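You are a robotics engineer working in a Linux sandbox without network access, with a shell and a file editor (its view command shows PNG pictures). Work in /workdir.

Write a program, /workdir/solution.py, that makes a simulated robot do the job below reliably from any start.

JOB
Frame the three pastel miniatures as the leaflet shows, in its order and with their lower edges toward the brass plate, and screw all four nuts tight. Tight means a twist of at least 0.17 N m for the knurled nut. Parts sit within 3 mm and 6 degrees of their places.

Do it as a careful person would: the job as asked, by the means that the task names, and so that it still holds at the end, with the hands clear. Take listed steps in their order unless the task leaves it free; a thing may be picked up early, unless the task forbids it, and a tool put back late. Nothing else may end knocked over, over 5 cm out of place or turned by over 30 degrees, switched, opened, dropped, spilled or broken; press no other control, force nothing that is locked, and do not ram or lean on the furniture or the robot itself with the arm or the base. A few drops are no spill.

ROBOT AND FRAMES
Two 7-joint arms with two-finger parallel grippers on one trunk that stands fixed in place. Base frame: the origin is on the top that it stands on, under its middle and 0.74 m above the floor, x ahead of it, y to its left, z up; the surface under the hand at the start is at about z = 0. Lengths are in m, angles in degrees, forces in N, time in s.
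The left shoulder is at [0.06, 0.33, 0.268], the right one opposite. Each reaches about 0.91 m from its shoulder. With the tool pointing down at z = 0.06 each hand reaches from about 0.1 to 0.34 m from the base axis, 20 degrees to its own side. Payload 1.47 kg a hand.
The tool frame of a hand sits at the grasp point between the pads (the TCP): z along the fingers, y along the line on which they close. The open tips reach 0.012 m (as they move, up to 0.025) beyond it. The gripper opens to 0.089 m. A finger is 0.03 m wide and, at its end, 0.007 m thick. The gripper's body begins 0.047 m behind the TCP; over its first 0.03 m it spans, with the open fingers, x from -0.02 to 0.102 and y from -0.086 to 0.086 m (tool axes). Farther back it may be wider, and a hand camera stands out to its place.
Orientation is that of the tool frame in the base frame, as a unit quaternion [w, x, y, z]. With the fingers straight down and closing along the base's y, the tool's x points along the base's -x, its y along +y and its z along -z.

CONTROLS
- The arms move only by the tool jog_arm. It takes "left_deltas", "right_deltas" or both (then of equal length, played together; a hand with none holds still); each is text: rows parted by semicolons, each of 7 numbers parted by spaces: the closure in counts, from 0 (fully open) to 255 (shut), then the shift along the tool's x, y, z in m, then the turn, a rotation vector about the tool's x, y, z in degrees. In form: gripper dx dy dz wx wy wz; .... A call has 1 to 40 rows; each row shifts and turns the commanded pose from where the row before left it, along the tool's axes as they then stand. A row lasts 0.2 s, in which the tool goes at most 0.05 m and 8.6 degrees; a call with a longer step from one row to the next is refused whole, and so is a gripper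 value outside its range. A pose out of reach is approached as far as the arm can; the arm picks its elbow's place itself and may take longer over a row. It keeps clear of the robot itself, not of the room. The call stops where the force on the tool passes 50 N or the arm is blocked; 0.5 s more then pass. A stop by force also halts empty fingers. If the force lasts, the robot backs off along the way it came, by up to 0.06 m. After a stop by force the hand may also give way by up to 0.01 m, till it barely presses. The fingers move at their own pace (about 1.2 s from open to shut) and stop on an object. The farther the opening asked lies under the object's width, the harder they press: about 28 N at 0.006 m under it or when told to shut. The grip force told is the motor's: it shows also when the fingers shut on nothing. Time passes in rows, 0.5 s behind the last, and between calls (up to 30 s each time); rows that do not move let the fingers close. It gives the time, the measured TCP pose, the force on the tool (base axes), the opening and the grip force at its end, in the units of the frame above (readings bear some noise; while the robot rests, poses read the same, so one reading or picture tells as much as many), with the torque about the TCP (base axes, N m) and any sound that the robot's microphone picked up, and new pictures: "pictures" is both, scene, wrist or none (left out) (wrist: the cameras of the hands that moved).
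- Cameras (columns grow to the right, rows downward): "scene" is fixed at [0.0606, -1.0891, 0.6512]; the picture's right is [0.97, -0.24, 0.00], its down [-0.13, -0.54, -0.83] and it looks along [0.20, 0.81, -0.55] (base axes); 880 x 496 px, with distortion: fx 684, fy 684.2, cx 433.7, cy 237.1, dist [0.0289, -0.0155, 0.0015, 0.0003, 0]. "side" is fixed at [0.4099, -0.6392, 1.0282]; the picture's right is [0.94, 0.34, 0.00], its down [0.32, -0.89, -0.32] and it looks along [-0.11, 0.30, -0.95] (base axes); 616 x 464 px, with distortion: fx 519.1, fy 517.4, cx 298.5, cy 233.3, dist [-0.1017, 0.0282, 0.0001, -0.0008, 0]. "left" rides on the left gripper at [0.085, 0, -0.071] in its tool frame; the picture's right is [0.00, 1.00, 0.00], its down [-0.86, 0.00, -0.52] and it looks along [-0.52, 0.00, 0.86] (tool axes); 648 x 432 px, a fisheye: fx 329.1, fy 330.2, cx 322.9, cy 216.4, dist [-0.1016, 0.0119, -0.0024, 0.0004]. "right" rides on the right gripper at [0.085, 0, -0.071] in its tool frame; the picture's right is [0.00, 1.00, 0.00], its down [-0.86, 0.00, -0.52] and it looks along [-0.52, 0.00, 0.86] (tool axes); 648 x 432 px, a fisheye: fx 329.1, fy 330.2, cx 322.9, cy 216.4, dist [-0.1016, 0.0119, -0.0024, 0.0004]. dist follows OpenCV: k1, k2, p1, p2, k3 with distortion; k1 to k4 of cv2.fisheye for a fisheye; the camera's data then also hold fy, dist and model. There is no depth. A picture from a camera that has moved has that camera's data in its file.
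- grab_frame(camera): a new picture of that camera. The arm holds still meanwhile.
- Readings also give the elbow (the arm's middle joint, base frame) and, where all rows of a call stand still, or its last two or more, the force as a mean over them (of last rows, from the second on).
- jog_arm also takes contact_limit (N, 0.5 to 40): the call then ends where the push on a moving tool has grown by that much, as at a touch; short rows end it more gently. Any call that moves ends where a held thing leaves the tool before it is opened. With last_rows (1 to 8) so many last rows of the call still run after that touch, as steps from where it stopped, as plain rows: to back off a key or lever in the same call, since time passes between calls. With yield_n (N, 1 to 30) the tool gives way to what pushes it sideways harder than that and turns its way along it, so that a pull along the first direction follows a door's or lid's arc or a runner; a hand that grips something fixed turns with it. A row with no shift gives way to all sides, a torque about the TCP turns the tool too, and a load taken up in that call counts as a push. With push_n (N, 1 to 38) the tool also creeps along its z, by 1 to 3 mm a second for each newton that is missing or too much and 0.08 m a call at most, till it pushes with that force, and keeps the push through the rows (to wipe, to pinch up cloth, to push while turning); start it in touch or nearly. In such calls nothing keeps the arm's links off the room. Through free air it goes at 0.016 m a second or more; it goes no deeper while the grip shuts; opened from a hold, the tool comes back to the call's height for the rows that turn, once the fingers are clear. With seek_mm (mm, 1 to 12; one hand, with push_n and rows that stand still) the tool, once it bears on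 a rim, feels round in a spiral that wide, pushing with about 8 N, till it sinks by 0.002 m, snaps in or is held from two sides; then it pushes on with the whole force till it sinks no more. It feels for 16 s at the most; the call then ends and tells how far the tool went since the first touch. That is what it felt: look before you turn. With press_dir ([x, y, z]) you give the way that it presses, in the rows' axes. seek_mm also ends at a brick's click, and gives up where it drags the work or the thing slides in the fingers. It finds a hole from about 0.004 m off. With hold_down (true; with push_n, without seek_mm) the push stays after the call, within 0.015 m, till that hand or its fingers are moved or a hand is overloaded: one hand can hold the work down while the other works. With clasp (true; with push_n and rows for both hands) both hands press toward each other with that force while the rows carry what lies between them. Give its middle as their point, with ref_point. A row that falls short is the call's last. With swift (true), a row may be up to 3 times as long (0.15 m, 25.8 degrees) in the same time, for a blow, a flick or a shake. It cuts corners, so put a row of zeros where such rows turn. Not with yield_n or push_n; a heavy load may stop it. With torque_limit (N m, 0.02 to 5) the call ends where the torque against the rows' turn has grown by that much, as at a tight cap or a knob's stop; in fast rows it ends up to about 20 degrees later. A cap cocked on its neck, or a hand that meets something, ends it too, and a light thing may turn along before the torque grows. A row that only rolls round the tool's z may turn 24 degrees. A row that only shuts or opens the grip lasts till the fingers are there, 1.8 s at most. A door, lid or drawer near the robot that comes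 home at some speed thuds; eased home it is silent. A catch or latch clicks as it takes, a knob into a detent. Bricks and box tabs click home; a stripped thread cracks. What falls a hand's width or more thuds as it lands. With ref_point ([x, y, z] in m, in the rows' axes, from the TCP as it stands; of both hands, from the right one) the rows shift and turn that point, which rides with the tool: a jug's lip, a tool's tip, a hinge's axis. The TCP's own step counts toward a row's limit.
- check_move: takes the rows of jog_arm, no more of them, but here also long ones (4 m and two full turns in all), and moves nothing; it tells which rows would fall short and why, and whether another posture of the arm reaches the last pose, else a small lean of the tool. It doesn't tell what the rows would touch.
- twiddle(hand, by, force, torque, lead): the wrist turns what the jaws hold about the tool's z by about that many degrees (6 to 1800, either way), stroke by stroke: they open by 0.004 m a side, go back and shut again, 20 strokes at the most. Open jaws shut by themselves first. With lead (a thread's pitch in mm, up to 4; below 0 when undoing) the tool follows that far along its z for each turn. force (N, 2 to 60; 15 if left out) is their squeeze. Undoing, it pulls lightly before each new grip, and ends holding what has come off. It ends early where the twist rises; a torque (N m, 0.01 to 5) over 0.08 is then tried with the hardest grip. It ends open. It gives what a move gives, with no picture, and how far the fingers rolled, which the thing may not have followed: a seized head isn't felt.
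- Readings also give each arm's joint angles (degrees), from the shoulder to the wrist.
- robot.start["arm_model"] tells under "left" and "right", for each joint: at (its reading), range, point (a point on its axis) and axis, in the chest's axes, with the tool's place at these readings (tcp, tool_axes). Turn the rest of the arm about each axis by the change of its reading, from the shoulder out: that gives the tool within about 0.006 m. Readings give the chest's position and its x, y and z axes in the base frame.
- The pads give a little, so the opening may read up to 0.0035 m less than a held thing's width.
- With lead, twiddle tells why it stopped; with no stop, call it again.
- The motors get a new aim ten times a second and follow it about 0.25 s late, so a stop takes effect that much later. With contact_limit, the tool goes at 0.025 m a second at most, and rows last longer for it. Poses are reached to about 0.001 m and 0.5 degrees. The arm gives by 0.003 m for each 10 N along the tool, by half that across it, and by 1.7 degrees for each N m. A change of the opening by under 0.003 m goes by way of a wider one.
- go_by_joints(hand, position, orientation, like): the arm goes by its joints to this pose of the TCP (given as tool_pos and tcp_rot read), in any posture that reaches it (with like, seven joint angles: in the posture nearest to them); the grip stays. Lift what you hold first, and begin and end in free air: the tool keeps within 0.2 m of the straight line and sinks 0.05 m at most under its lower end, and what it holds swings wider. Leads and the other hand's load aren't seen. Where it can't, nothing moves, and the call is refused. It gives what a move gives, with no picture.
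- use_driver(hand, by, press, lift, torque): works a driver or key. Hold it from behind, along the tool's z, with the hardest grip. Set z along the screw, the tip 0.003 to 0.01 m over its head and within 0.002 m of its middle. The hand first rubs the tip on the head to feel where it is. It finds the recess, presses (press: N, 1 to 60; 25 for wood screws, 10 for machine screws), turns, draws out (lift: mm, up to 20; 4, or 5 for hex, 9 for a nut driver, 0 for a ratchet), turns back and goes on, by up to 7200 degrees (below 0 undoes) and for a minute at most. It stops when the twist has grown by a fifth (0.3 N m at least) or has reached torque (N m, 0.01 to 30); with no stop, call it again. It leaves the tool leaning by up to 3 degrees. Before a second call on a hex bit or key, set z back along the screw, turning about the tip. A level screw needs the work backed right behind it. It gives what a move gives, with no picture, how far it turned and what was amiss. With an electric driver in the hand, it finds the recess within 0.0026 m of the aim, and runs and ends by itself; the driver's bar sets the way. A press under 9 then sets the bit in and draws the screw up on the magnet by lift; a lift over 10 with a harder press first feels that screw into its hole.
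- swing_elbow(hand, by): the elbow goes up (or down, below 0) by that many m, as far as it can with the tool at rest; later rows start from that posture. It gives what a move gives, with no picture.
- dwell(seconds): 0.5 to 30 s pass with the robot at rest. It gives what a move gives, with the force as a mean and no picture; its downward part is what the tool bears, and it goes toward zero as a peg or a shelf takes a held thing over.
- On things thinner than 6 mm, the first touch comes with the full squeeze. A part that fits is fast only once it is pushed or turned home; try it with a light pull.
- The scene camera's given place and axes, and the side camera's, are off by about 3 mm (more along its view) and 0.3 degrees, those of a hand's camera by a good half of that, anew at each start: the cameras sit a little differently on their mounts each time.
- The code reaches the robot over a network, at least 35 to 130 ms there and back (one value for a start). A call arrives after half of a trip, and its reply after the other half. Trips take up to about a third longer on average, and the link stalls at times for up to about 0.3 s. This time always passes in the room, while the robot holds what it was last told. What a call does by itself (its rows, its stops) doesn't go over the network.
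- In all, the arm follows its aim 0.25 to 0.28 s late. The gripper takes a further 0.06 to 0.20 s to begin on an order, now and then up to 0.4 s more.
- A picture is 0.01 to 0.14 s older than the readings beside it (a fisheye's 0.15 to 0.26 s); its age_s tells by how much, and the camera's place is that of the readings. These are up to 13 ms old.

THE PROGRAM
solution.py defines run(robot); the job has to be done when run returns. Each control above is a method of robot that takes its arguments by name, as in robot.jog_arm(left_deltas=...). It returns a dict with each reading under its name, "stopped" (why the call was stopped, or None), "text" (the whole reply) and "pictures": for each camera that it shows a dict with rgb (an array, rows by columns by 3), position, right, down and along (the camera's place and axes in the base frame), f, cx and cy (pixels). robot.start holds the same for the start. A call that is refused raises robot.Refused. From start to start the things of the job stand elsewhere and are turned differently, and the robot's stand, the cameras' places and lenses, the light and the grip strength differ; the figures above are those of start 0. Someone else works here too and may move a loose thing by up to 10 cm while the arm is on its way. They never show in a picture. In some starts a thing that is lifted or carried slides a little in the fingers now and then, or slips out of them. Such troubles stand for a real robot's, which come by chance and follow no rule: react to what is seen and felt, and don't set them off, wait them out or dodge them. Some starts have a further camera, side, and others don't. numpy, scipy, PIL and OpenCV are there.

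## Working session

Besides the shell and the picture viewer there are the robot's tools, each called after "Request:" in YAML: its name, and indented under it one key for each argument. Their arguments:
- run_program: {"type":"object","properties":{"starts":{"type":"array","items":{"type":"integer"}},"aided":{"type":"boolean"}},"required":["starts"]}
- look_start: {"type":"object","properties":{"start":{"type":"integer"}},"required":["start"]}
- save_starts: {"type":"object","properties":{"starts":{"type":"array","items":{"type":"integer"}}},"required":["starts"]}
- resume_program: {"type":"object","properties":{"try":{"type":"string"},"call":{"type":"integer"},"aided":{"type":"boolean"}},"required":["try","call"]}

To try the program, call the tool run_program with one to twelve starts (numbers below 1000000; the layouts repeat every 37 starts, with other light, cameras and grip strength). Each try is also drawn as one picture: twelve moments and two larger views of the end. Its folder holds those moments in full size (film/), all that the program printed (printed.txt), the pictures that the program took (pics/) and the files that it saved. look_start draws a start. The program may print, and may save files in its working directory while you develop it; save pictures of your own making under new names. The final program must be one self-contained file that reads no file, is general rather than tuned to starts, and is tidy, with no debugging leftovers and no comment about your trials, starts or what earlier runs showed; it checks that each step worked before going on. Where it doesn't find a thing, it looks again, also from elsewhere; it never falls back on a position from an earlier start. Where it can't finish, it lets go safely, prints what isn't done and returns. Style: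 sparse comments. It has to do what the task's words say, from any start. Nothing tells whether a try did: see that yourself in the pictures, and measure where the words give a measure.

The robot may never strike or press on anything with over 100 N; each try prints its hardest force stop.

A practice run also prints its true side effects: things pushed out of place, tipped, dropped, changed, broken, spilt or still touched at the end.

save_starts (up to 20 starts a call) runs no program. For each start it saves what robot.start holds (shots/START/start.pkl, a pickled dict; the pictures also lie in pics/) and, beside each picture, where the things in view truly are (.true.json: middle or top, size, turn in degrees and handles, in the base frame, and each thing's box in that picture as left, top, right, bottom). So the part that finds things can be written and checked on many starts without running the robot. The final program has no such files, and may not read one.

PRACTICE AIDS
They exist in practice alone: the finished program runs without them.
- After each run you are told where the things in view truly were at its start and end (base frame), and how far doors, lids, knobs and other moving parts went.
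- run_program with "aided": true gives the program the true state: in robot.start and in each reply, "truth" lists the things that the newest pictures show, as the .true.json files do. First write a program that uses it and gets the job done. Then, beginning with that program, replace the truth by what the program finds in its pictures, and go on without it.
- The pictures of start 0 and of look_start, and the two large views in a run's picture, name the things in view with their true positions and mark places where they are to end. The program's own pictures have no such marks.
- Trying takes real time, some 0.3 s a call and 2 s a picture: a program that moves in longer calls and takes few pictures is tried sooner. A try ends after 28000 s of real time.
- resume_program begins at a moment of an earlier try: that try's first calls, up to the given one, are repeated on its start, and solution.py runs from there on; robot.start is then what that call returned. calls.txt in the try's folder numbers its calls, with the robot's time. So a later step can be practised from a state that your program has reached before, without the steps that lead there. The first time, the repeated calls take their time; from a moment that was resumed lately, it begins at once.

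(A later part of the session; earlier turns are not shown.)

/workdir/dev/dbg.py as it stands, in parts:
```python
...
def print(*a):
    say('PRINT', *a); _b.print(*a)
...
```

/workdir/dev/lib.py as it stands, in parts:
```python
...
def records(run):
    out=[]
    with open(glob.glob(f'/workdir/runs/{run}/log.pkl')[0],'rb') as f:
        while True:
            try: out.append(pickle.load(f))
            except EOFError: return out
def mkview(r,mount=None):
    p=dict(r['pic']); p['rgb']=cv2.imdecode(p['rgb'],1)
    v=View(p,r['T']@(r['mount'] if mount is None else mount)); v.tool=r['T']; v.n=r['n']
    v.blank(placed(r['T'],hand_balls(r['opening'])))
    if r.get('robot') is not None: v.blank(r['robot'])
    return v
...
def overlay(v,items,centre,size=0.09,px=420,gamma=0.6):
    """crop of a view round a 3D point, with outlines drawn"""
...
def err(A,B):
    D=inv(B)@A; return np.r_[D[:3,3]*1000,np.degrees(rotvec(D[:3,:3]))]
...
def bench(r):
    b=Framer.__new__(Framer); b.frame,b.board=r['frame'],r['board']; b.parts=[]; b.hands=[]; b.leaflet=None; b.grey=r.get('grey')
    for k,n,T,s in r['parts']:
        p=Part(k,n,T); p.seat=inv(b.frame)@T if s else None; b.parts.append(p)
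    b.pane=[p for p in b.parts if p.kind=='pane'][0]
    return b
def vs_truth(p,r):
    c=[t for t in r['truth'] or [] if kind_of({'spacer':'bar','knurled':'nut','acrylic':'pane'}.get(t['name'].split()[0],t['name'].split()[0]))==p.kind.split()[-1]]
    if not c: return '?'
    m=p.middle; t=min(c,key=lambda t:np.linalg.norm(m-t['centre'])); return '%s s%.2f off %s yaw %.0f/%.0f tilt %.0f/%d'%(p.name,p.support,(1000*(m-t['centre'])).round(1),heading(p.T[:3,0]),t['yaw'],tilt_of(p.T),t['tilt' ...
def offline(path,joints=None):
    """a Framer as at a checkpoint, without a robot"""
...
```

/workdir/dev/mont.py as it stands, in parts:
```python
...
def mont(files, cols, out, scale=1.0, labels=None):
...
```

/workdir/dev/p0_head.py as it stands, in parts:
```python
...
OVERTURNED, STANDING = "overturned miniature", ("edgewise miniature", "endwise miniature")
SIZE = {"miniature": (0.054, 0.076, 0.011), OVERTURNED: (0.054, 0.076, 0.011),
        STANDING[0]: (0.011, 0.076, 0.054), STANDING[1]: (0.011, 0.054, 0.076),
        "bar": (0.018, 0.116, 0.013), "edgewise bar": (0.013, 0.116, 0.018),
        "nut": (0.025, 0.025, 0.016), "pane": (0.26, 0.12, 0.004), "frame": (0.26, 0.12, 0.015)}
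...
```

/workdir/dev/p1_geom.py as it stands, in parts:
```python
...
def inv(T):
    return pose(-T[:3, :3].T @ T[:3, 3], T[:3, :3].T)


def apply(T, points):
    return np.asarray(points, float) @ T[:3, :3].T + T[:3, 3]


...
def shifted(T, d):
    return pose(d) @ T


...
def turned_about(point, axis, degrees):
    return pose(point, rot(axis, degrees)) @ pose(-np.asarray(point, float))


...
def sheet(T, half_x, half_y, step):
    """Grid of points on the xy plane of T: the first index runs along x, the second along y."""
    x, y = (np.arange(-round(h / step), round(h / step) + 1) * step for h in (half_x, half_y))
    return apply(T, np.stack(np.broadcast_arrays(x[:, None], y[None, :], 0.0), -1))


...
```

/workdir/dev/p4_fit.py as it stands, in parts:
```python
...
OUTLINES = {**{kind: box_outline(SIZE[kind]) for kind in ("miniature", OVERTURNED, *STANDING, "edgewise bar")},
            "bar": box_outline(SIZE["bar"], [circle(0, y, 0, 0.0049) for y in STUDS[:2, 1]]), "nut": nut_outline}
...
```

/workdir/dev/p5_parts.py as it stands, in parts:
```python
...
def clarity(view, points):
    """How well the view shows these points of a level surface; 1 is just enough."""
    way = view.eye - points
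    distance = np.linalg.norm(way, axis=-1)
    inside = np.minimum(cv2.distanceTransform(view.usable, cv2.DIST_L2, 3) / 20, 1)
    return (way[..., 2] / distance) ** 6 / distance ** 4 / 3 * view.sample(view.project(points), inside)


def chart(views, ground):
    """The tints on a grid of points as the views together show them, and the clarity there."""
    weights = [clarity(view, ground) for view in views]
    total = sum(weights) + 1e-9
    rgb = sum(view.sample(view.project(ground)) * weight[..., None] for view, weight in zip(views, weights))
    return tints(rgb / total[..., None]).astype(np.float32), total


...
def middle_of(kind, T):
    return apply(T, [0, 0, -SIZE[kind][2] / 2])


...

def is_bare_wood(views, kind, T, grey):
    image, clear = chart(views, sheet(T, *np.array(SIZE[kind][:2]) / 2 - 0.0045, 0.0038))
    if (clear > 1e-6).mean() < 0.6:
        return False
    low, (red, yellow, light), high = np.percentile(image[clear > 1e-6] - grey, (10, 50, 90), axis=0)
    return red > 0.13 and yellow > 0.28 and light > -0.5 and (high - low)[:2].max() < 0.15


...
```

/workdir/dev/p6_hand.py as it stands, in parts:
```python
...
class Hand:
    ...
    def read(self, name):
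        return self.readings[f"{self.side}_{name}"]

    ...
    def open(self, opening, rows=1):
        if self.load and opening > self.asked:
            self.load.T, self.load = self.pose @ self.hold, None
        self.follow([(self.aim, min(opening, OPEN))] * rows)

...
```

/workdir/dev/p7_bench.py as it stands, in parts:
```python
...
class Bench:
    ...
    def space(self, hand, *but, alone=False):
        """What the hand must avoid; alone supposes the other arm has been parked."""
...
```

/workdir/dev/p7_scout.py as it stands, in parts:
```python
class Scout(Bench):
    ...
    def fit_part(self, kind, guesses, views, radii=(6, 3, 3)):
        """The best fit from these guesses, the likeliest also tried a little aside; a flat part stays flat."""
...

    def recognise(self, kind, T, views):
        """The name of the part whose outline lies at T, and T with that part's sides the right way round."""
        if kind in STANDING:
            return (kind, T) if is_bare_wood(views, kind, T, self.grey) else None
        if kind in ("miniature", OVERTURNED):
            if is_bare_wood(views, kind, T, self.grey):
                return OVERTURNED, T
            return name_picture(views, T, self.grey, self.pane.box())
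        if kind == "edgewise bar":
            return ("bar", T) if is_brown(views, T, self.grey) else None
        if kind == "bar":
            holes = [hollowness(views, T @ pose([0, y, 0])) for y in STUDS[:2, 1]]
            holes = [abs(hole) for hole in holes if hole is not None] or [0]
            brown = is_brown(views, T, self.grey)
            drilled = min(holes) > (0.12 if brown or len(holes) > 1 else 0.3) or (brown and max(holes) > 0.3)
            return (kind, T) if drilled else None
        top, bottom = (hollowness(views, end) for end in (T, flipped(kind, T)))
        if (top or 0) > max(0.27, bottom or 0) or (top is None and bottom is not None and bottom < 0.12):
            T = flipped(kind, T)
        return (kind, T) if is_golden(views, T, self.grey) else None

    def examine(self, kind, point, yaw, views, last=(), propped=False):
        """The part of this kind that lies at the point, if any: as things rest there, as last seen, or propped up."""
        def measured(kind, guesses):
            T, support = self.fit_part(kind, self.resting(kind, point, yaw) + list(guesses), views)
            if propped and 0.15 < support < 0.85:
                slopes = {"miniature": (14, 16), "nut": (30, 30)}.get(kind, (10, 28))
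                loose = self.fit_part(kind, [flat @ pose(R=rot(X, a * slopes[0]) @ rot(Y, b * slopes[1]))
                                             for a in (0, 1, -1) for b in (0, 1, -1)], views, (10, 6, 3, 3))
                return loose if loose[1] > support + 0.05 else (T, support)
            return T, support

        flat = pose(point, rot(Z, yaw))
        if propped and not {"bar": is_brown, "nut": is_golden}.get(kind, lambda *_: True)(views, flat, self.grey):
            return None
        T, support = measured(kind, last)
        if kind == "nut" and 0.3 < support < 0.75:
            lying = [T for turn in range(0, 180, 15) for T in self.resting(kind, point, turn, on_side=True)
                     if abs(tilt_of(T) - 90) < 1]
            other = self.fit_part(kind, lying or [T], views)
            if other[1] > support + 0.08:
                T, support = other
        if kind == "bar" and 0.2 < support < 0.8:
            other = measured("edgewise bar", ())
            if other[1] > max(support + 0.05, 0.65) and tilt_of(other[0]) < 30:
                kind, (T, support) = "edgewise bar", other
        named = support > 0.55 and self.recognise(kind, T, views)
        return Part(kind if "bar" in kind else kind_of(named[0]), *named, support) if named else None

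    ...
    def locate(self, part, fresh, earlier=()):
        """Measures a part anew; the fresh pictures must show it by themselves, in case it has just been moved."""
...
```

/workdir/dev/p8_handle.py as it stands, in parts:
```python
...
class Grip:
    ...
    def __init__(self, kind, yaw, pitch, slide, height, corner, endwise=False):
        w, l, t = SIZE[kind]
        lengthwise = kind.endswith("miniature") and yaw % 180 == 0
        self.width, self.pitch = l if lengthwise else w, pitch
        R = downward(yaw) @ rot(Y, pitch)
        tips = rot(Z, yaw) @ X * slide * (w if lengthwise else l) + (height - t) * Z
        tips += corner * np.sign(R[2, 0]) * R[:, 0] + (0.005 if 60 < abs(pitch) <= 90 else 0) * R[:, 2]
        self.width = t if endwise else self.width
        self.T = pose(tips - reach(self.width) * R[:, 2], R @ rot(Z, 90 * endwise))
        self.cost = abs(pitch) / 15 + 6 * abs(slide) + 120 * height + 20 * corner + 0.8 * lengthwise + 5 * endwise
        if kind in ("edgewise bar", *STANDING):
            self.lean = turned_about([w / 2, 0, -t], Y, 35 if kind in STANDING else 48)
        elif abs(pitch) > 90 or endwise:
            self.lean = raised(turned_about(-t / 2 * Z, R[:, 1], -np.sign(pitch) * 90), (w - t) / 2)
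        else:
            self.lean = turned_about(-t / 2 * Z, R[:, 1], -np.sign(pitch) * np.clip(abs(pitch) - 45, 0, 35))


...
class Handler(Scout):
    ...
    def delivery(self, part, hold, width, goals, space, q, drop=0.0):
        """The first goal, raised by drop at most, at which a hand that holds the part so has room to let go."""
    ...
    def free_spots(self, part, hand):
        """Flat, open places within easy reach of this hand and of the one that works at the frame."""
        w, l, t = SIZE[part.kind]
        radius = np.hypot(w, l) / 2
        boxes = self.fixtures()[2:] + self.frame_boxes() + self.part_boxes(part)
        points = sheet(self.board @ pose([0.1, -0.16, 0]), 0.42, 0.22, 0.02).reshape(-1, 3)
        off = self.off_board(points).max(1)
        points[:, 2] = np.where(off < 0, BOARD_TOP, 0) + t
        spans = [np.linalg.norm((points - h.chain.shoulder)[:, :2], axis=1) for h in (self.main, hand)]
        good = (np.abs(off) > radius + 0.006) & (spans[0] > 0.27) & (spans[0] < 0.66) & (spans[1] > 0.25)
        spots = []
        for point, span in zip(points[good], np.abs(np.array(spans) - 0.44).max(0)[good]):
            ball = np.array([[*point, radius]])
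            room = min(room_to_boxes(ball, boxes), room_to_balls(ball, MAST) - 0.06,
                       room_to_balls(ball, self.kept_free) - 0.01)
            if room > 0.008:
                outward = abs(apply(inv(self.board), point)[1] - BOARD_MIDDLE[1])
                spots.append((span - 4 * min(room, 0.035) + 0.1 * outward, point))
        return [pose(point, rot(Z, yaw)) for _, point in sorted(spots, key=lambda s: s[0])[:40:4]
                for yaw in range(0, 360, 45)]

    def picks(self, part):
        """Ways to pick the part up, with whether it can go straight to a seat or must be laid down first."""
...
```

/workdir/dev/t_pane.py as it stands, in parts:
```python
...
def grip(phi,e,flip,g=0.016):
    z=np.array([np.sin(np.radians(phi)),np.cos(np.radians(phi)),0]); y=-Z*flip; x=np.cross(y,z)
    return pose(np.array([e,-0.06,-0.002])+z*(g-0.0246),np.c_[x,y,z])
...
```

```bash
cd /workdir; for d in runs/050_*; do echo "== $d"; grep -E "^(STAND|STOOD|NO STAND|TOOK|TROUBLE|CRASH|END|  perched|  located|   TRUTH|CHECKPOINT [0-9]+ mounted)" $d/log.txt | cut -c1-210 | head -34; done
```

```text
== runs/050_start51
STAND sunset 0.076
  located sunset off [-0.4 -0.6 -0.5] yaw 86/86 tilt 0/0
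  located sunset off [-0.3 -0.6 -0.5] yaw 86/86 tilt 0/0
TOOK sunset left 60 5.9 False
  perched; missing [] [('edgewise miniature', '0.84', 'off [0.6 0.1 0. ] yaw -45/-167 tilt 0/90')]
   TRUTH [('sunset ', [0.312, -0.082, 0.037], -167.0, 90), ('birch m', [0.253, -0.289, 0.016], 103.0, 0), ('moonlig', [0.201, -0.384, 0.012], -12.0, 10)]
STOOD 0.076
  located edgewise miniature off [-0. -0.  0.] yaw -45/-167 tilt 0/90
  located edgewise miniature off [ 0.  -0.1  0. ] yaw -45/-167 tilt 0/90
TOOK edgewise miniature left 0 4.8 False
  located sunset off [ 0.7  0.3 -0.5] yaw 171/172 tilt 0/0
  located sunset off [ 0.7  0.3 -0.5] yaw 171/172 tilt 0/0
TOOK sunset right 0 1.3 True
CHECKPOINT 160 mounted sunset
STAND birch 0.054
  located birch off [ 0.4  0.  -0.5] yaw 103/103 tilt 0/0
  located birch off [ 0.4 -0.  -0.5] yaw 103/103 tilt 0/0
TOOK birch left 55 4.8 False
  perched; missing [] [('endwise miniature', '0.86', 'off [ 0.  -0.5  0. ] yaw -90/0 tilt 0/90')]
   TRUTH [('sunset ', [0.432, -0.129, 0.028], -90.0, 0), ('birch m', [0.289, -0.101, 0.048], 0.0, 90), ('moonlig', [0.201, -0.384, 0.012], -12.0, 10)]
STOOD 0.054
  located endwise miniature off [-0.2  0.   0. ] yaw -91/0 tilt 0/90
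  located endwise miniature off [-0.4 -0.1  0. ] yaw -91/0 tilt 0/90
TOOK endwise miniature left 0 7.4 False
  located birch off [ 0.  -0.6 -0.5] yaw 90/90 tilt 0/0
  located birch off [ 0.  -0.7 -0.5] yaw 90/90 tilt 0/0
TOOK birch right 0 1.3 True
CHECKPOINT 273 mounted birch
END real 559s cpu 28s undone ['moonlight', 'bar', 'bar', 'pane', 'nut', 'nut', 'nut', 'nut']
== runs/050_start52
STAND sunset 0.076
  located sunset off [-0.6  0.1 -0.5] yaw 30/30 tilt 0/0
  located sunset off [-0.5 -0.  -0.5] yaw 30/30 tilt 0/0
TOOK sunset right 60 5.9 False
  perched; missing [] [('edgewise miniature', '0.84', 'off [ 0.2 -0.2  0. ] yaw -0/94 tilt 0/90')]
   TRUTH [('sunset ', [0.275, -0.69, 0.027], 94.0, 90), ('birch m', [0.191, -0.186, 0.011], -40.0, 7), ('moonlig', [0.184, -0.471, 0.011], 39.0, 7)]
STOOD 0.076
  located edgewise miniature off [-0.  -0.2 -0. ] yaw -0/94 tilt 0/90
  located edgewise miniature off [ 0.1 -0.3  0. ] yaw -0/94 tilt 0/90
TOOK edgewise miniature right 0 4.8 False
  located overturned miniature off [ 0.2  0.8 -0.5] yaw 1/-179 tilt 0/180
  located overturned miniature off [ 0.2  1.  -0.5] yaw 1/-179 tilt 0/180
TOOK overturned miniature right 60 5.9 False
  located sunset off [-0.2  0.5 -0.5] yaw -180/-180 tilt 0/0
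  located sunset off [-0.3  0.6 -0.5] yaw -180/-180 tilt 0/0
TOOK sunset right 0 0.5 True
CHECKPOINT 183 mounted sunset
STAND birch 0.054
  located birch off [-0.3  0.3 -0.2] yaw -40/-40 tilt 6/7
  located birch off [-0.1  0.4 -0.3] yaw -40/-40 tilt 8/7
TOOK birch left 60 5.1 False
  perched; missing [] [('endwise miniature', '0.85', 'off [-0.5 -0.3  0.7] yaw -90/0 tilt 0/90')]
   TRUTH [('sunset ', [0.433, -0.178, 0.028], -90.0, 0), ('birch m', [0.287, -0.087, 0.048], 0.0, 90), ('moonlig', [0.184, -0.471, 0.011], 39.0, 7)]
STOOD 0.054
  located endwise miniature off [-0.4 -0.1  0.7] yaw -90/0 tilt 0/90
  located endwise miniature off [-1.   0.1  0. ] yaw -90/0 tilt 0/90
TOOK endwise miniature left 0 7.4 False
TROUBLE in locate the overturned miniature is not where it was seen
TROUBLE in locate the overturned miniature is not where it was seen
TROUBLE in locate the overturned miniature is not where it was seen
TROUBLE in locate the overturned miniature is not where it was seen
TROUBLE in locate the overturned miniature is not where it was seen
TROUBLE in locate the overturned miniature is not where it was seen
TROUBLE in locate the overturned miniature is not where it was seen
== runs/050_start53
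STAND sunset 0.054
  located sunset off [ 0.2 -0.4 -0.8] yaw -173/-173 tilt 14/13
  located sunset off [ 0.3 -0.3 -1. ] yaw -173/-173 tilt 13/13
TOOK sunset right 60 5.1 False
  perched; missing [] [('endwise miniature', '0.94', 'off [-0.3 -0.4  0. ] yaw -90/0 tilt 0/90')]
   TRUTH [('sunset ', [0.308, -0.649, 0.038], 0.0, 90), ('birch m', [0.277, -0.356, 0.016], -180.0, 0), ('moonlig', [0.206, -0.445, 0.012], 90.0, 11)]
STOOD 0.054
  located endwise miniature off [-0.5  0.1  0. ] yaw -91/0 tilt 0/90
  located endwise miniature off [-0.5 -0.   0. ] yaw -91/0 tilt 0/90
TOOK endwise miniature right 0 7.4 False
  located overturned miniature off [-0.3  0.  -0.5] yaw -62/118 tilt 0/180
  located overturned miniature off [-0.4  0.2 -0.5] yaw -62/118 tilt 0/180
TOOK overturned miniature right -35 4.8 False
  perched; missing [] [('edgewise miniature', '0.86', 'off [0.4 0.5 0. ] yaw 44/-136 tilt 0/90')]
  located edgewise miniature off [0.  0.6 0. ] yaw 44/-136 tilt 0/90
TROUBLE in locate the edgewise miniature is not where it was seen
  perched; missing [] [('edgewise miniature', '0.88', 'off [0.3 0.3 0. ] yaw 44/-136 tilt 0/90')]
  located edgewise miniature off [0.3 0.7 0. ] yaw 44/-136 tilt 0/90
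TROUBLE in locate the edgewise miniature is not where it was seen
  perched; missing [] [('edgewise miniature', '0.85', 'off [0.4 0.3 0. ] yaw 44/-136 tilt 0/90')]
  located edgewise miniature off [ 0.2  0.7 -0. ] yaw 44/-136 tilt 0/90
TROUBLE in locate the edgewise miniature is not where it was seen
  perched; missing [] [('edgewise miniature', '0.90', 'off [0.2 0.2 0. ] yaw 44/-136 tilt 0/90')]
  located edgewise miniature off [0.  0.8 0. ] yaw 44/-136 tilt 0/90
TROUBLE in locate the edgewise miniature is not where it was seen
  perched; missing [] [('edgewise miniature', '0.90', 'off [0.6 0.1 1. ] yaw 44/-136 tilt 1/90')]
  located edgewise miniature off [-0.   0.7 -0. ] yaw 44/-136 tilt 0/90
TROUBLE in locate the edgewise miniature is not where it was seen
  perched; missing [] [('edgewise miniature', '0.88', 'off [0.3 0.2 0.9] yaw 44/-136 tilt 1/90')]
  located edgewise miniature off [-0.   0.9 -0. ] yaw 44/-136 tilt 0/90
TROUBLE in locate the edgewise miniature is not where it was seen
  perched; missing [] [('edgewise miniature', '0.90', 'off [0.5 0.3 0.9] yaw 44/-136 tilt 0/90')]
  located edgewise miniature off [0.4 0.5 0.9] yaw 44/-136 tilt 0/90
TROUBLE in locate the edgewise miniature is not where it was seen
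== runs/050_start54
STAND sunset 0.054
  located sunset off [-0.5  0.2 -0.5] yaw -5/-6 tilt 0/0
  located sunset off [-0.4  0.2 -0.5] yaw -6/-6 tilt 0/0
TOOK sunset right 55 4.8 False
  perched; missing [] [('endwise miniature', '0.78', 'off [0.2 0.5 1.2] yaw -0/90 tilt 0/90')]
   TRUTH [('sunset ', [0.325, -0.64, 0.038], 90.0, 90), ('birch m', [0.2, -0.074, 0.011], -2.0, 11), ('moonlig', [0.264, -0.281, 0.016], -89.0, 0)]
STOOD 0.054
  located endwise miniature off [0.4 0.4 1.2] yaw -0/90 tilt 0/90
  located endwise miniature off [0.5 0.  0. ] yaw -0/90 tilt 0/90
TOOK endwise miniature right 0 7.4 False
  located overturned miniature off [-0.7  0.2 -0.5] yaw -90/90 tilt 0/180
  located overturned miniature off [-0.7  0.2 -0.5] yaw -90/90 tilt 0/180
TOOK overturned miniature right 60 5.9 False
  located sunset off [-0.7 -0.4 -0.5] yaw -93/-93 tilt 0/0
  located sunset off [-0.7 -0.5 -0.5] yaw -93/-93 tilt 0/0
TOOK sunset right 0 0.5 True
CHECKPOINT 190 mounted sunset
STAND birch 0.076
  located birch off [-0.2 -0.  -1.1] yaw -2/-2 tilt 11/11
  located birch off [-0.   0.2 -0.9] yaw -2/-2 tilt 11/11
TOOK birch left 60 5.9 False
  perched; missing [] [('edgewise miniature', '0.92', 'off [ 0.2 -0.2  0.9] yaw 0/25 tilt 0/90')]
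   TRUTH [('sunset ', [0.433, -0.128, 0.028], -90.0, 0), ('birch m', [0.32, -0.08, 0.037], 25.0, 90), ('moonlig', [0.264, -0.281, 0.016], -89.0, 0)]
STOOD 0.076
  located edgewise miniature off [ 0.3 -0.5  0. ] yaw -0/25 tilt 0/90
  located edgewise miniature off [ 0.5 -0.4  0. ] yaw -0/25 tilt 0/90
TOOK edgewise miniature right 0 4.8 False
  located birch off [-0.3 -0.8 -0.5] yaw -1/-1 tilt 0/0
  located birch off [-0.  -0.7 -0.5] yaw -1/-1 tilt 0/0
TOOK birch right 0 0.5 True
CHECKPOINT 297 mounted birch
END real 583s cpu 26s undone ['moonlight', 'bar', 'bar', 'pane', 'nut', 'nut', 'nut', 'nut']
== runs/050_start55
STAND sunset 0.076
  located sunset off [ 0.6 -0.  -0.5] yaw 8/8 tilt 0/0
  located sunset off [ 4.   1.  -0.5] yaw 8/8 tilt 0/0
TROUBLE in take the sunset is not where it was seen
STAND FAILED (self,*a,**k)
  located sunset off [-0.2 -0.3 -0.5] yaw 8/8 tilt 0/0
  located sunset off [ 0.  -0.1 -0.5] yaw 8/8 tilt 0/0
TOOK sunset right 15 1.7 True
TROUBLE in insert the sunset cannot reach its seat
  located sunset off [ 0.4 -0.1 -0.5] yaw 0/0 tilt 0/0
  located sunset off [ 0.5 -0.2 -0.5] yaw 0/0 tilt 0/0
TOOK sunset right 0 0.5 True
CHECKPOINT 151 mounted sunset
STAND birch 0.054
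NO STAND
  located birch off [-0.3 -0.1 -0.5] yaw 126/126 tilt 0/0
  located birch off [-0.1 -0.2 -0.5] yaw 126/126 tilt 0/0
TOOK birch right 0 0.5 True
CHECKPOINT 182 mounted birch
END real 361s cpu 14s undone ['moonlight', 'bar', 'bar', 'pane', 'nut', 'nut', 'nut', 'nut']
== runs/050_start56
STAND sunset 0.076
  located sunset off [-0.1  0.7 -0.5] yaw -66/-66 tilt 0/0
  located sunset off [-0.2  0.8 -0.5] yaw -65/-66 tilt 0/0
TOOK sunset right 60 5.9 False
  perched; missing [] [('edgewise miniature', '0.88', 'off [0.3 0.7 0. ] yaw -0/-176 tilt 0/90')]
   TRUTH [('sunset ', [0.275, -0.11, 0.037], -176.0, 90), ('birch m', [0.191, 0.154, 0.011], -107.0, 8), ('moonlig', [0.288, 0.15, 0.016], -90.0, 0)]
STOOD 0.076
  located edgewise miniature off [0.2 0.1 0. ] yaw -1/-176 tilt 0/90
  located edgewise miniature off [0.3 0.1 0. ] yaw -1/-176 tilt 0/90
TOOK edgewise miniature left 0 4.8 False
  located overturned miniature off [ 0.3 -0.5 -0.5] yaw -1/179 tilt 0/180
  located overturned miniature off [ 0.3 -0.4 -0.5] yaw -1/179 tilt 0/180
TOOK overturned miniature right 60 5.1 False
  located sunset off [-0.  -0.1 -0.5] yaw -2/-1 tilt 0/0
  located sunset off [ 0.3 -0.2 -0.5] yaw -2/-1 tilt 0/0
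TOOK sunset left 0 0.5 True
CHECKPOINT 210 mounted sunset
STAND birch 0.054
  located birch off [ 0.4 -0.7 -0.1] yaw -107/-107 tilt 8/8
  located birch off [ 0.4 -0.5 -0.2] yaw -107/-107 tilt 8/8
TOOK birch right 60 5.1 False
  perched; missing [] [('endwise miniature', '0.86', 'off [0.3 0.  0. ] yaw -90/0 tilt 0/90')]
   TRUTH [('sunset ', [0.431, 0.222, 0.028], -90.0, 0), ('birch m', [0.311, -0.065, 0.048], 0.0, 90), ('moonlig', [0.288, 0.15, 0.016], -90.0, 0)]
STOOD 0.054
  located endwise miniature off [-0.2  0.1  0. ] yaw -90/0 tilt 0/90
  located endwise miniature off [-0.1 -0.   0. ] yaw -90/0 tilt 0/90
TOOK endwise miniature left 0 7.4 False
  located overturned miniature off [ 0.3 -0.7 -0.5] yaw -0/-1 tilt 0/180
  located overturned miniature off [ 0.3 -0.5 -0.5] yaw -0/-1 tilt 0/180
TOOK overturned miniature right 60 5.1 False
TROUBLE in arrive the right hand fell short
TROUBLE in arrive the right hand fell short
  located birch off [ 0.3  0.  -0.5] yaw 156/156 tilt 0/0
  located birch off [ 0.3  0.2 -0.5] yaw 156/156 tilt 0/0
```

```bash
cd /workdir && cat dev/lib.py | head -60; grep -nE "view|TROUBLE|loose|perched" runs/050_start52/log.txt | tail -32 | cut -c1-200; grep -nE "view|TROUBLE" runs/050_start53/log.txt | tail -12 | cut -c1-160
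```

```text
import pickle,sys,os,glob,time,json
sys.path.insert(0,'/workdir/dev')
from mont import mont
exec(''.join(open(f).read() for f in sorted(glob.glob('/workdir/dev/p[0-9]_*.py'))))
np.set_printoptions(precision=3,suppress=True,linewidth=200)
def records(run):
    out=[]
    with open(glob.glob(f'/workdir/runs/{run}/log.pkl')[0],'rb') as f:
        while True:
            try: out.append(pickle.load(f))
            except EOFError: return out
def mkview(r,mount=None):
    p=dict(r['pic']); p['rgb']=cv2.imdecode(p['rgb'],1)
    v=View(p,r['T']@(r['mount'] if mount is None else mount)); v.tool=r['T']; v.n=r['n']
    v.blank(placed(r['T'],hand_balls(r['opening'])))
    if r.get('robot') is not None: v.blank(r['robot'])
    return v
def bgr(im): return np.clip(im,0,255).astype(np.uint8)[...,::-1].copy()
def show(run,idx,cols=3,scale=1,out='/workdir/v/a.png',mask=False):
    R=records(run); ims=[]
    for i in idx:
        v=mkview(R[i]); im=v.rgb.copy()
        if mask: im[v.usable==0]+=(60,0,0)
        ims.append(bgr(im))
    mont(ims,cols,out,scale,list(idx))
def overlay(v,items,centre,size=0.09,px=420,gamma=0.6):
    """crop of a view round a 3D point, with outlines drawn"""
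    c=v.project(centre); d=np.linalg.norm(centre-v.eye); half=min(size/d*v.focal[0]*0.6,260); k=px/2/half
    M=np.array([[k,0,px/2-k*c[0]],[0,k,px/2-k*c[1]]])
    im=cv2.warpAffine(bgr(255*(v.rgb/255)**gamma),M,(px,px),flags=cv2.INTER_CUBIC)
    for T,outline,col in items:
        e=outline(apply(inv(T),v.eye)); p=v.project(apply(T,e[:,0])); ok=v.shows(p)
        for q in (p[ok]@M[:,:2].T+M[:,2]): cv2.circle(im,(int(q[0]*8),int(q[1]*8)),8,col,-1,cv2.LINE_AA,3)
    return im
def err(A,B):
    D=inv(B)@A; return np.r_[D[:3,3]*1000,np.degrees(rotvec(D[:3,:3]))]
class _B(Bench):
    def __init__(s,r): s.board=r['board']; s.frame=r['frame']
exec(open('/workdir/dev/aid.py').read().split('def truth_parts')[0])
def rec_truth(r):
    b=_B(r); return [truth_pose(b,t) for t in r['truth'] if t['name'].split()[0] in ORDER+('spacer','knurled')]
def shape_fit(sets,make,p0,doubt,contrast=other_colour,free=(0,1,5),faint=0.1,rounds=4):
    """sets: [(views,T)]; make(p)->outline with fixed point count; returns p"""
    p=np.array(p0,float); sets=[list(s) for s in sets]
    for it in range(rounds):
        A=np.zeros((len(p),len(p))); g=np.zeros(len(p)); rs=[]
        for s in sets:
            views,T=s; T,su=fit(views,T,make(p),contrast,doubt,(4,3),faint=faint); s[1]=T
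            if su<0.6: continue
            Js=[];ys=[];ws=[]
            for v in views:
                eye=apply(inv(T),v.eye); e0=make(p)(eye); f=find_edges(v,T,make(p),contrast,3,())
                if f is None: continue
                P0=apply(T,e0[:,0]); idx=np.array([np.argmin(np.abs(P0-q).sum(1)) for q in f[0]])
                D=[]
                for k in range(len(p)):
                    e1=make(p+np.eye(len(p))[k]*1e-7)(eye)
                    D.append((((apply(T,e1[:,0])-P0)/1e-7)[idx]*f[1]).sum(1) if len(e1)==len(e0) else np.zeros(len(idx)))
                off,tr=pick_edges(f[2],f[3],f[4],np.zeros(len(idx)),0.8,faint)
                Js.append(np.c_[motion_rows(f[0],f[1],T)[:,list(free)],np.array(D).T]); ys.append(off); ws.append(tr/(1+(off/0.7)**2)**2)
590:    view 73 r look<look_from<<genexpr><look_round<recover
591:  loose moo[ 184 -471   10]t7 nut[ 321 -463   18] nut[ 294 -291   18] nut[ 312 -243   18] nut[ 215 -270   13]t42 bar[ 422 -472   17] bar[ 476 -598   17] ove[402 -88  16]
599:    view 74 r look<take<mount<assemble
603:    view 75 r look<take<mount<assemble
604:TROUBLE in locate the overturned miniature is not where it was seen
613:    view 76 r look<look_from<<genexpr><look_round<recover
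617:    view 77 r look<look_from<<genexpr><look_round<recover
621:    view 78 r look<look_from<<genexpr><look_round<recover
622:  loose moo[ 184 -471   10]t7 nut[ 321 -463   18] nut[ 294 -291   18] nut[ 312 -243   18] nut[ 215 -270   13]t42 bar[ 422 -472   17] bar[ 476 -598   17] ove[403 -88  16]
630:    view 79 r look<take<mount<assemble
634:    view 80 r look<take<mount<assemble
635:TROUBLE in locate the overturned miniature is not where it was seen
644:    view 81 r look<look_from<<genexpr><look_round<recover
648:    view 82 r look<look_from<<genexpr><look_round<recover
652:    view 83 r look<look_from<<genexpr><look_round<recover
653:  loose moo[ 184 -471   10]t7 nut[ 321 -463   18] nut[ 294 -291   18] nut[ 312 -243   18] nut[ 215 -270   13]t42 bar[ 422 -472   17] bar[ 476 -598   17] ove[403 -88  16]
661:    view 84 r look<take<mount<assemble
665:    view 85 r look<take<mount<assemble
666:TROUBLE in locate the overturned miniature is not where it was seen
675:    view 86 r look<look_from<<genexpr><look_round<recover
679:    view 87 r look<look_from<<genexpr><look_round<recover
683:    view 88 r look<look_from<<genexpr><look_round<recover
684:  loose moo[ 184 -471   10]t7 nut[ 321 -463   18] nut[ 294 -291   18] nut[ 312 -243   18] nut[ 215 -270   13]t42 bar[ 422 -472   17] bar[ 476 -598   17] ove[402 -88  16]
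692:    view 89 r look<take<mount<assemble
696:    view 90 r look<take<mount<assemble
698:  loose moo[ 184 -471   10]t7 nut[ 321 -463   18] nut[ 294 -291   18] nut[ 312 -243   18] nut[ 215 -270   13]t42 bar[ 422 -472   17] bar[ 476 -598   17] ove[403 -88  16]
704:    view 91 r look<take<mount<assemble
705:TROUBLE in locate the overturned miniature is not where it was seen
718:    view 92 r look<look_from<<genexpr><look_round<recover
722:    view 93 r look<look_from<<genexpr><look_round<recover
726:    view 94 r look<look_from<<genexpr><look_round<recover
727:  loose moo[ 184 -471   10]t7 nut[ 321 -463   18] nut[ 294 -291   18] nut[ 312 -243   18] nut[ 215 -270   13]t42 bar[ 422 -472   17] bar[ 476 -598   17] ove[403 -88  16]
812:    view 113 l look<look_from<<genexpr><look_round<find
816:    view 114 l look<look_from<<genexpr><look_round<find
823:    view 115 l look<look_from<<genexpr><look_round<find
827:    view 116 l look<look_from<<genexpr><look_round<find
831:    view 117 l look<look_from<<genexpr><look_round<find
845:    view 118 r look<take<mount<assemble
849:    view 119 r look<take<mount<assemble
858:    view 120 r look<take<mount<assemble
859:TROUBLE in locate the edgewise miniature is not where it was seen
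873:    view 121 r look<look_from<<genexpr><look_round<recover
877:    view 122 r look<look_from<<genexpr><look_round<recover
881:    view 123 r look<look_from<<genexpr><look_round<recover
```

```bash
cd /workdir && cat dev/t_st.py | head -50; cat dev/t_back.py | head -40
```

```text
exec(open('/workdir/dev/lib.py').read())
R=records('049_start44'); i0=max(i for i,r in enumerate(R) if 'overturn' in r['tag'] and 'take' in r['tag'])+1
for i in (i0,i0+3,i0+6):
    r=R[i]; b=bench(r); b.visits=[]; b.parts=[p for p in b.parts if p.T is not None]; views=[mkview(x) for x in R[i:i+3]]; t=time.time()
    pt=np.mean([v.eye for v in views],0)*[1,1,0]+0.02*Z
    b.notice(views,pt,0.2); b.notice_perched(views,pt)
    print(i,r['tag'],pt,'%.0fs'%(time.time()-t),[(p.name,p.middle,round(heading(p.T[:3,0])),round(tilt_of(p.T)),round(p.support,2)) for p in b.loose() if 'mini' in p.kind],b.missing())
    T,s=b.fit_part(STANDING[0],[pose([0.404,-0.37,0.064],rot(Z,a)) for a in range(0,180,10)],views,(10,6,3))
    im,cl=chart(views,sheet(T,0.001,0.0335,0.0038)); print('   ',s,heading(T[:3,0]),np.percentile(im[cl>1e-6]-b.grey,(10,50,90),axis=0).ravel())
exec(open('/workdir/dev/t_rp.py').read())
run='047_start237788'
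F0=pose([0.55,-0.228,MAT_TOP],rot(Z,-45))
frame,mount,s=fit_mount([pic(run,n) for n in (34,38,41,45,48)],F0,MOUNT); print(err(frame,F0),s)
b=Framer.__new__(Framer); b.frame=frame; b.board=level(frame,0); b.leaflet=None; b.grey=None; b.pane=Part('pane','pane'); b.pane.T=b.stand; b.parts=[b.pane]; b.visits=[]
b.notice([pic(run,n,mount=mount) for n in (34,38,41,45,48,52,55,59)]); print(b.grey,[(p.name,p.middle) for p in b.parts])
for ns in ((161,164,168),(172,175,178),(182,185,188),(203,206,209)):
    views=[pic(run,n,mount=mount,opening=0.045) for n in ns]
    T,s=b.fit_part('miniature',[pose([0.617,-0.406,0.021],rot(Z,a)) for a in (108,72)],best_views(views,np.array([0.617,-0.406,0.02])),(10,6,3))
    im,clear=chart(views,sheet(T,0.022,0.034,0.0038)); d=(im-b.grey)[clear>1e-6]; print(ns,'%.2f'%s,np.median(d,0),d.std(0),name_picture(views,T,b.grey,b.pane.box()))
    im,clear=chart(views,sheet(pose([0.5,-0.58,0]),0.022,0.034,0.0038)); d=(im-b.grey)[clear>1e-6]; print('   table',np.median(d,0),d.std(0))
    if len(sys.argv)>1:
        b.parts=[p for p in b.parts if 'over' not in p.name]; b.notice(views,np.array([0.6,-0.35,0.02]),0.2); print([(p.kind,p.name,p.middle,round(p.support,2)) for p in b.parts if 'mini' in p.kind],b.missing())
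```

```bash
cd /workdir && sed -n 60,100p dev/lib.py; cat > dev/t_lo.py <<'EOF'
exec(open('/workdir/dev/lib.py').read())
ims=[]
for run,kind,idx in (('050_start52',OVERTURNED,(74,75,86,87,88,89,90,91)),('050_start53',STANDING[0],(118,119,120,121))):
    R=records(run)
    for i in idx:
        r=R[i]; b=bench(r); v=mkview(r)
        c=[p for p in b.parts if p.kind==kind]
        if c: T0=c[0].T
        T,s=b.fit_part(kind,[T0],[v],(10,5,3))
        im,cl=chart([v],sheet(T,*np.array(SIZE[kind][:2])/2-0.0045,0.0038))
        print(run,i,'%.2f'%s,err(T,T0),'seen %.2f'%(cl>1e-6).mean(),'clar %.2f'%clarity(v,middle_of(kind,T)[None])[0],np.percentile(im[cl>1e-6]-b.grey,(10,50,90),axis=0).T.ravel() if (cl>1e-6).any() else '',is_bare_wood([v],kind,T,b.grey))
        ims.append(overlay(v,[(T,OUTLINES[kind],(0,255,0))],T[:3,3],0.16,380))
mont(ims,4,'/workdir/v/a.png',1)
EOF
python3 dev/t_lo.py
```

```text
                Js.append(np.c_[motion_rows(f[0],f[1],T)[:,list(free)],np.array(D).T]); ys.append(off); ws.append(tr/(1+(off/0.7)**2)**2)
            J=np.vstack(Js); y=np.concatenate(ys); w=np.concatenate(ws); H=J.T@(w[:,None]*J)+np.eye(J.shape[1])*1e-3; b=J.T@(w*y); n=len(free)
            K=H[n:,:n]@np.linalg.inv(H[:n,:n]); A+=H[n:,n:]-K@H[:n,n:]; g+=b[n:]-K@b[:n]; rs.append(np.sqrt((w*y*y).sum()/w.sum()))
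        p=p+np.linalg.solve(A+np.eye(len(p))*1e5,g); print(len(rs),'rms %.3f'%np.mean(rs),p*1000)
    return p,sets
def take_sets(runs):
    out=[]
    for run in runs:
        R=records(run)
        for i,r in enumerate(R[:-3]):
            if R[i+3]['load'] and all('take' in x['tag'] and not x['load'] for x in R[i:i+3]):
                name=R[i+3]['load']; T=min((T for n,T in rec_truth(R[i+2]) if n==name),key=lambda T:np.linalg.norm(T[:3,3]-R[i+2]['T'][:3,3]))
                out.append((run,i,name,[mkview(x) for x in R[i:i+3]],T))
    return out
def bench(r):
    b=Framer.__new__(Framer); b.frame,b.board=r['frame'],r['board']; b.parts=[]; b.hands=[]; b.leaflet=None; b.grey=r.get('grey')
    for k,n,T,s in r['parts']:
        p=Part(k,n,T); p.seat=inv(b.frame)@T if s else None; b.parts.append(p)
    b.pane=[p for p in b.parts if p.kind=='pane'][0]
    return b
def vs_truth(p,r):
    c=[t for t in r['truth'] or [] if kind_of({'spacer':'bar','knurled':'nut','acrylic':'pane'}.get(t['name'].split()[0],t['name'].split()[0]))==p.kind.split()[-1]]
    if not c: return '?'
    m=p.middle; t=min(c,key=lambda t:np.linalg.norm(m-t['centre'])); return '%s s%.2f off %s yaw %.0f/%.0f tilt %.0f/%d'%(p.name,p.support,(1000*(m-t['centre'])).round(1),heading(p.T[:3,0]),t['yaw'],tilt_of(p.T),t['tilt'])
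def offline(path,joints=None):
    """a Framer as at a checkpoint, without a robot"""
    st=pickle.load(open('/workdir/runs/'+path,'rb')); s0=pickle.load(open('/workdir/shots/0/start.pkl','rb'))
    class Rb: start={**s0,**st.get('readings',{}),'arm_model':st['arm_model']}
    b=Framer(Rb); vars(b).update(st['bench']); b.parts=[]
    for d in st['bench']['parts']: b.parts.append(Part(d['kind'],d['name'])); vars(b.parts[-1]).update(d)
    for h,d,l in zip(b.hands,st['hands'],st['loads']):
        vars(h).update(d); h.load=None if l is None else b.parts[l]
        if h.grip: g=object.__new__(globals()[h.grip[0]]); vars(g).update(h.grip[1]); h.grip=g
        if 'readings' not in st:
            L=[l for l in open('/workdir/runs/'+path.split('/')[0]+'/log.txt') if l.startswith('    %s go_ #'%h.side[0]) and int(l.split('#')[1].split()[0])<=st['n']][-1]
            q=h.chain.solve(h.aim,np.radians([float(x) for x in L.split('[')[3].split(']')[0].split()]))
            x,y,z,w=Rotation.from_matrix(h.aim[:3,:3]).as_quat()
            h.readings.update({h.side+'_joint angles':np.degrees(q),h.side+'_tool_pos':h.aim[:3,3],h.side+'_tcp_rot':[w,x,y,z],h.side+'_opening':h.grip.width if h.load and h.load.kind!='pane' else h.asked})
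    b.pane=[p for p in b.parts if p.kind=='pane'][0]
    return b
050_start52 74 0.88 [-0.51   0.312 -0.    -0.    -0.    -0.137] seen 1.00 clar 132.14 [ 0.256  0.282  0.316  0.503  0.559  0.613 -0.703 -0.543 -0.265] False
050_start52 75 0.87 [-0.413  0.47  -0.    -0.    -0.    -0.138] seen 1.00 clar 89.34 [ 0.264  0.295  0.323  0.529  0.59   0.625 -0.829 -0.683 -0.401] False
050_start52 86 0.99 [ 0.147 -0.053 -0.     0.     0.     0.041] seen 1.00 clar 95.73 [ 0.223  0.257  0.283  0.455  0.484  0.507 -0.086  0.02   0.163] True
050_start52 87 0.85 [-0.181  0.648 -0.     0.    -0.    -0.011] seen 1.00 clar 98.48 [ 0.218  0.257  0.294  0.483  0.515  0.56  -0.255  0.012  0.236] True
050_start52 88 0.95 [-0.273 -0.484 -0.     0.     0.    -0.152] seen 1.00 clar 96.20 [ 0.209  0.238  0.266  0.433  0.457  0.477 -0.011  0.031  0.199] True
050_start52 89 0.94 [-0.681  0.399  0.     0.    -0.     0.102] seen 1.00 clar 130.86 [ 0.252  0.279  0.315  0.496  0.549  0.594 -0.55  -0.385 -0.107] True
050_start52 90 0.75 [-0.428  0.346 -0.    -0.    -0.     0.009] seen 1.00 clar 87.98 [ 0.263  0.295  0.323  0.53   0.588  0.624 -0.795 -0.658 -0.355] False
050_start52 91 0.76 [-0.281 -0.09   0.    -0.    -0.     0.322] seen 1.00 clar 205.80 [ 0.259  0.294  0.325  0.53   0.593  0.631 -0.856 -0.735 -0.455] False
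050_start53 118 0.85 [-0.161  0.93  -0.472 -1.807 -0.362 -0.122] seen 1.00 clar 100.53 [ 0.269  0.286  0.319  0.48   0.519  0.623 -0.954 -0.518 -0.228] False
050_start53 119 0.91 [ 0.238  0.689 -0.717 -1.373  0.433 -0.609] seen 1.00 clar 66.67 [ 0.253  0.263  0.274  0.436  0.453  0.488 -0.186 -0.148 -0.121] True
050_start53 120 0.82 [-0.033 -0.041 -0.     0.    -0.     0.303] seen 1.00 clar 205.15 [ 0.267  0.306  0.324  0.476  0.581  0.642 -1.113 -1.001 -0.641] False
050_start53 121 0.82 [-0.289  0.449 -0.     0.     0.     0.664] seen 1.00 clar 111.88 [ 0.254  0.258  0.267  0.434  0.45   0.463 -0.155 -0.118 -0.048] True
```

View /workdir/v/a.png

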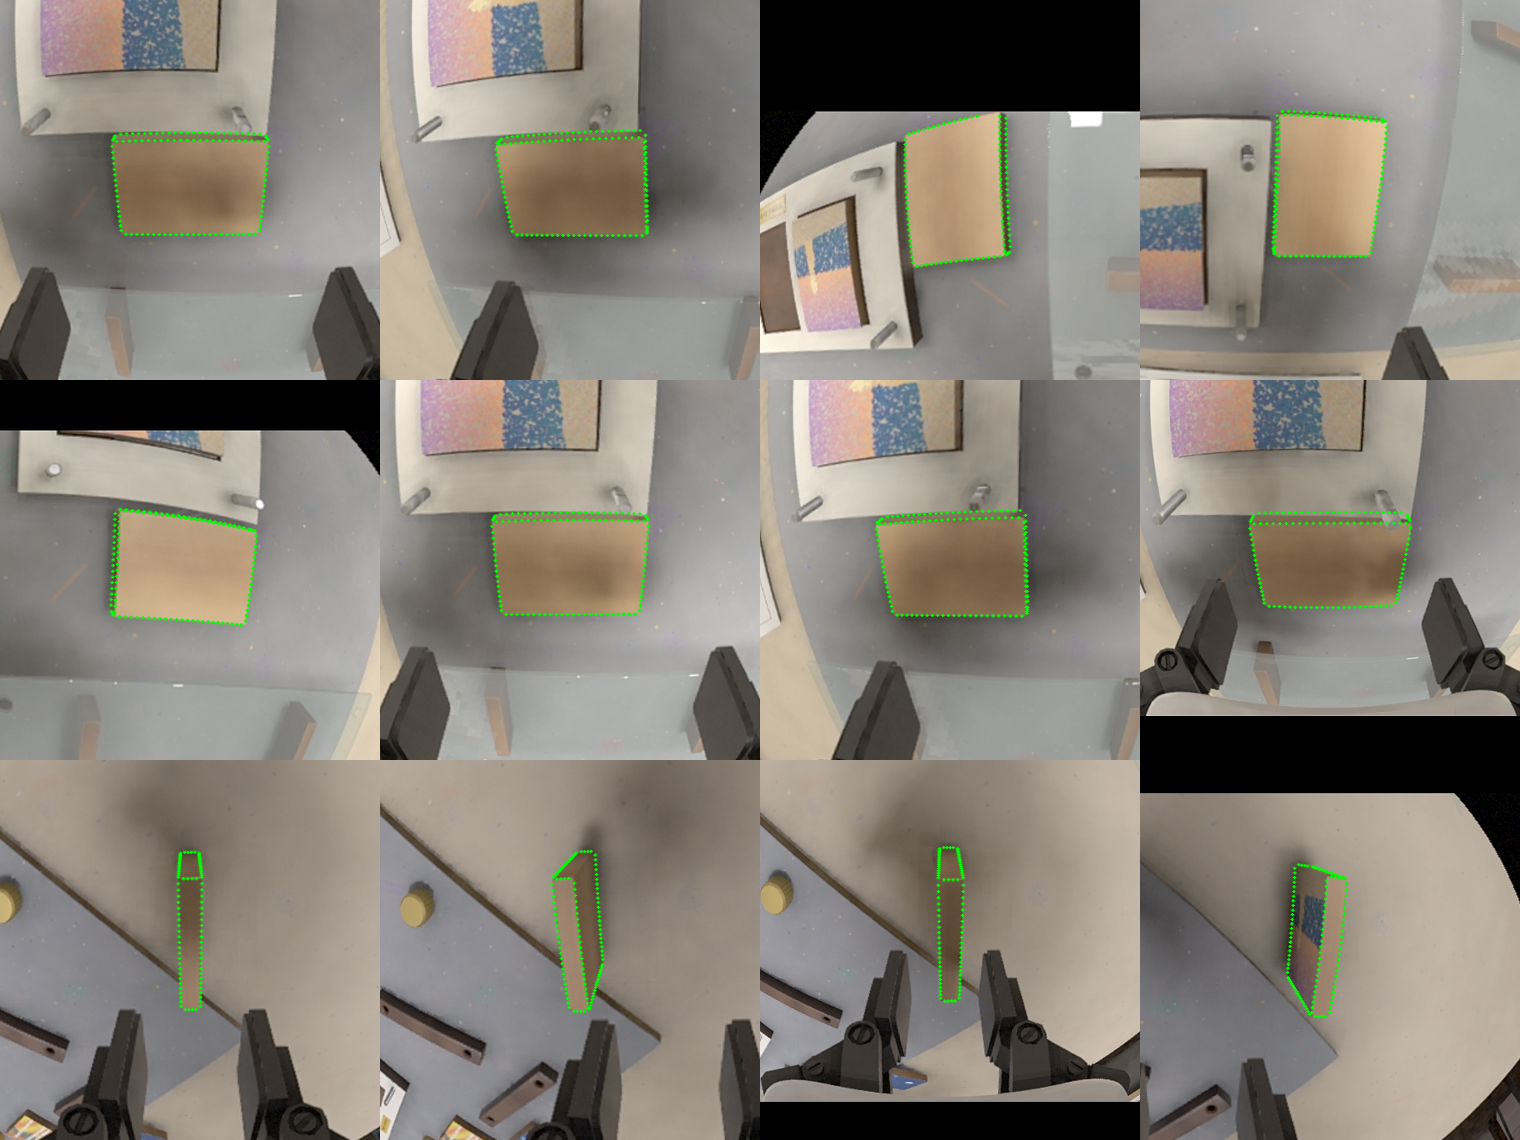

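```bash
cd /workdir && cp -r dev dev_bak9 && python3 - <<'EOF'
def sub(f,a,b):
    s=open(f).read(); assert s.count(a)==1,(f,a,s.count(a)); open(f,'w').write(s.replace(a,b))
sub('dev/p5_parts.py','''def is_bare_wood(views, kind, T, grey):
''','''def is_bare_wood(views, kind, T, grey, known):
    """Whether the top face is plain, light wood; a part known already may lie in the hand's shadow."""
''')
sub('dev/p5_parts.py','''    return red > 0.13 and yellow > 0.28 and light > -0.5 and (high - low)[:2].max() < 0.15
''','''    darkest, spread = (-1.5, 0.25) if known else (-0.5, 0.15)
    return red > 0.13 and yellow > 0.28 and light > darkest and (high - low)[:2].max() < spread
''')
sub('dev/p7_scout.py','def recognise(self, kind, T, views):','def recognise(self, kind, T, views, known):')
sub('dev/p7_scout.py','return (kind, T) if is_bare_wood(views, kind, T, self.grey) else None','return (kind, T) if is_bare_wood(views, kind, T, self.grey, known) else None')
sub('dev/p7_scout.py','            if is_bare_wood(views, kind, T, self.grey):','            if is_bare_wood(views, kind, T, self.grey, known and kind == OVERTURNED):')
sub('dev/p7_scout.py','self.recognise(kind, T, views)','self.recognise(kind, T, views, known=len(last) > 0)')
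sub('dev/p8_handle.py','''            self.lean = turned_about([w / 2, 0, -t], Y, 35 if kind in STANDING else 48)
''','''            self.lean = shifted(turned_about([w / 2, 0, -t], Y, 35 if kind in STANDING else 48), -(w + t) / 2 * X)
''')
sub('dev/p8_handle.py','''        w, l, t = SIZE[part.kind]
        radius = np.hypot(w, l) / 2
''','''        t, radius = SIZE[part.kind][2], np.hypot(*sorted(SIZE[part.kind])[1:]) / 2
''')
EOF
grep -n "def shifted" -A4 dev/p1_geom.py; grep -n "recognise(\|is_bare_wood(" dev/p*_*.py
cat > dev/t_lo2.py <<'EOF'
exec(open('/workdir/dev/lib.py').read())
for run,kind,sets in (('050_start52',OVERTURNED,(((74,75),()),((79,80),()),((91,),(89,90)))),('050_start53',STANDING[0],(((118,119),()),((120,),(118,119))))):
    R=records(run)
    for fresh,earlier in sets:
        r=R[fresh[0]]; b=bench(r); p=[p for p in b.parts if p.kind==kind][0]
        try: b.locate(p,[mkview(R[i]) for i in fresh],[mkview(R[i]) for i in earlier]); print(run,fresh,vs_truth(p,r))
        except Trouble as e: print(run,fresh,e)
for d in sorted(glob.glob('/workdir/runs/050_*')):
    for f in sorted(glob.glob(d+'/state_*.pkl')):
        st=pickle.load(open(f,'rb'))
        if any(p['kind'] in STANDING and p['T'] is not None for p in st['bench']['parts']) and not any(l is not None for l in st['loads']):
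            b=offline(f.split('runs/')[1]); p=[p for p in b.parts if p.kind in STANDING][0]; t=time.time()
            pk=next(b.picks(p),None)
            if pk:
                k=pk[0]; g=b.delivery(p,inv(k.grip.T),k.grip.width,[T@k.grip.lean for T in b.free_spots(p,k.hand)],b.space(k.hand,p,alone=True),k.last,b.DROP)
                print(f[-28:],p.kind,k.hand.side,k.grip.pitch,apply(inv(b.board),apply(g,[0.0055,0,-SIZE[p.kind][2]])),'%.1fs'%(time.time()-t))
            else: print(f,'NO PICK')
            break
EOF
python3 dev/t_lo2.py
```

```text
42:def shifted(T, d):
43-    return pose(d) @ T
44-
45-
46-def raised(T, height):
dev/p5_parts.py:175:def is_bare_wood(views, kind, T, grey, known):
dev/p7_scout.py:47:    def recognise(self, kind, T, views, known):
dev/p7_scout.py:50:            return (kind, T) if is_bare_wood(views, kind, T, self.grey, known) else None
dev/p7_scout.py:52:            if is_bare_wood(views, kind, T, self.grey, known and kind == OVERTURNED):
dev/p7_scout.py:93:        named = support > 0.55 and self.recognise(kind, T, views, known=len(last) > 0)
050_start52 (74, 75) overturned miniature s1.00 off [-0.2  0.2 -0.5] yaw -88/92 tilt 0/180
050_start52 (79, 80) overturned miniature s1.00 off [-0.3  0.3 -0.5] yaw -88/92 tilt 0/180
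050_start52 (91,) overturned miniature s1.00 off [-0.3  0.6 -0.5] yaw -88/92 tilt 0/180
050_start53 (118, 119) edgewise miniature s1.00 off [0.4 0.4 0.7] yaw 44/-136 tilt 0/90
050_start53 (120,) edgewise miniature s1.00 off [0.1 0.6 0. ] yaw 44/-136 tilt 0/90
ns/050_start51/state_112.pkl edgewise miniature right 0 [ 0.44  -0.087 -0.   ] 0.3s
ns/050_start52/state_107.pkl edgewise miniature right 0 [ 0.44  -0.147 -0.   ] 0.1s
ns/050_start53/state_107.pkl endwise miniature right 0 [ 0.44  -0.158 -0.   ] 0.3s
ns/050_start54/state_113.pkl endwise miniature right 0 [ 0.44  -0.098 -0.   ] 0.1s
ns/050_start56/state_120.pkl edgewise miniature left 0 [ 0.24  -0.167  0.01 ] 0.1s
```

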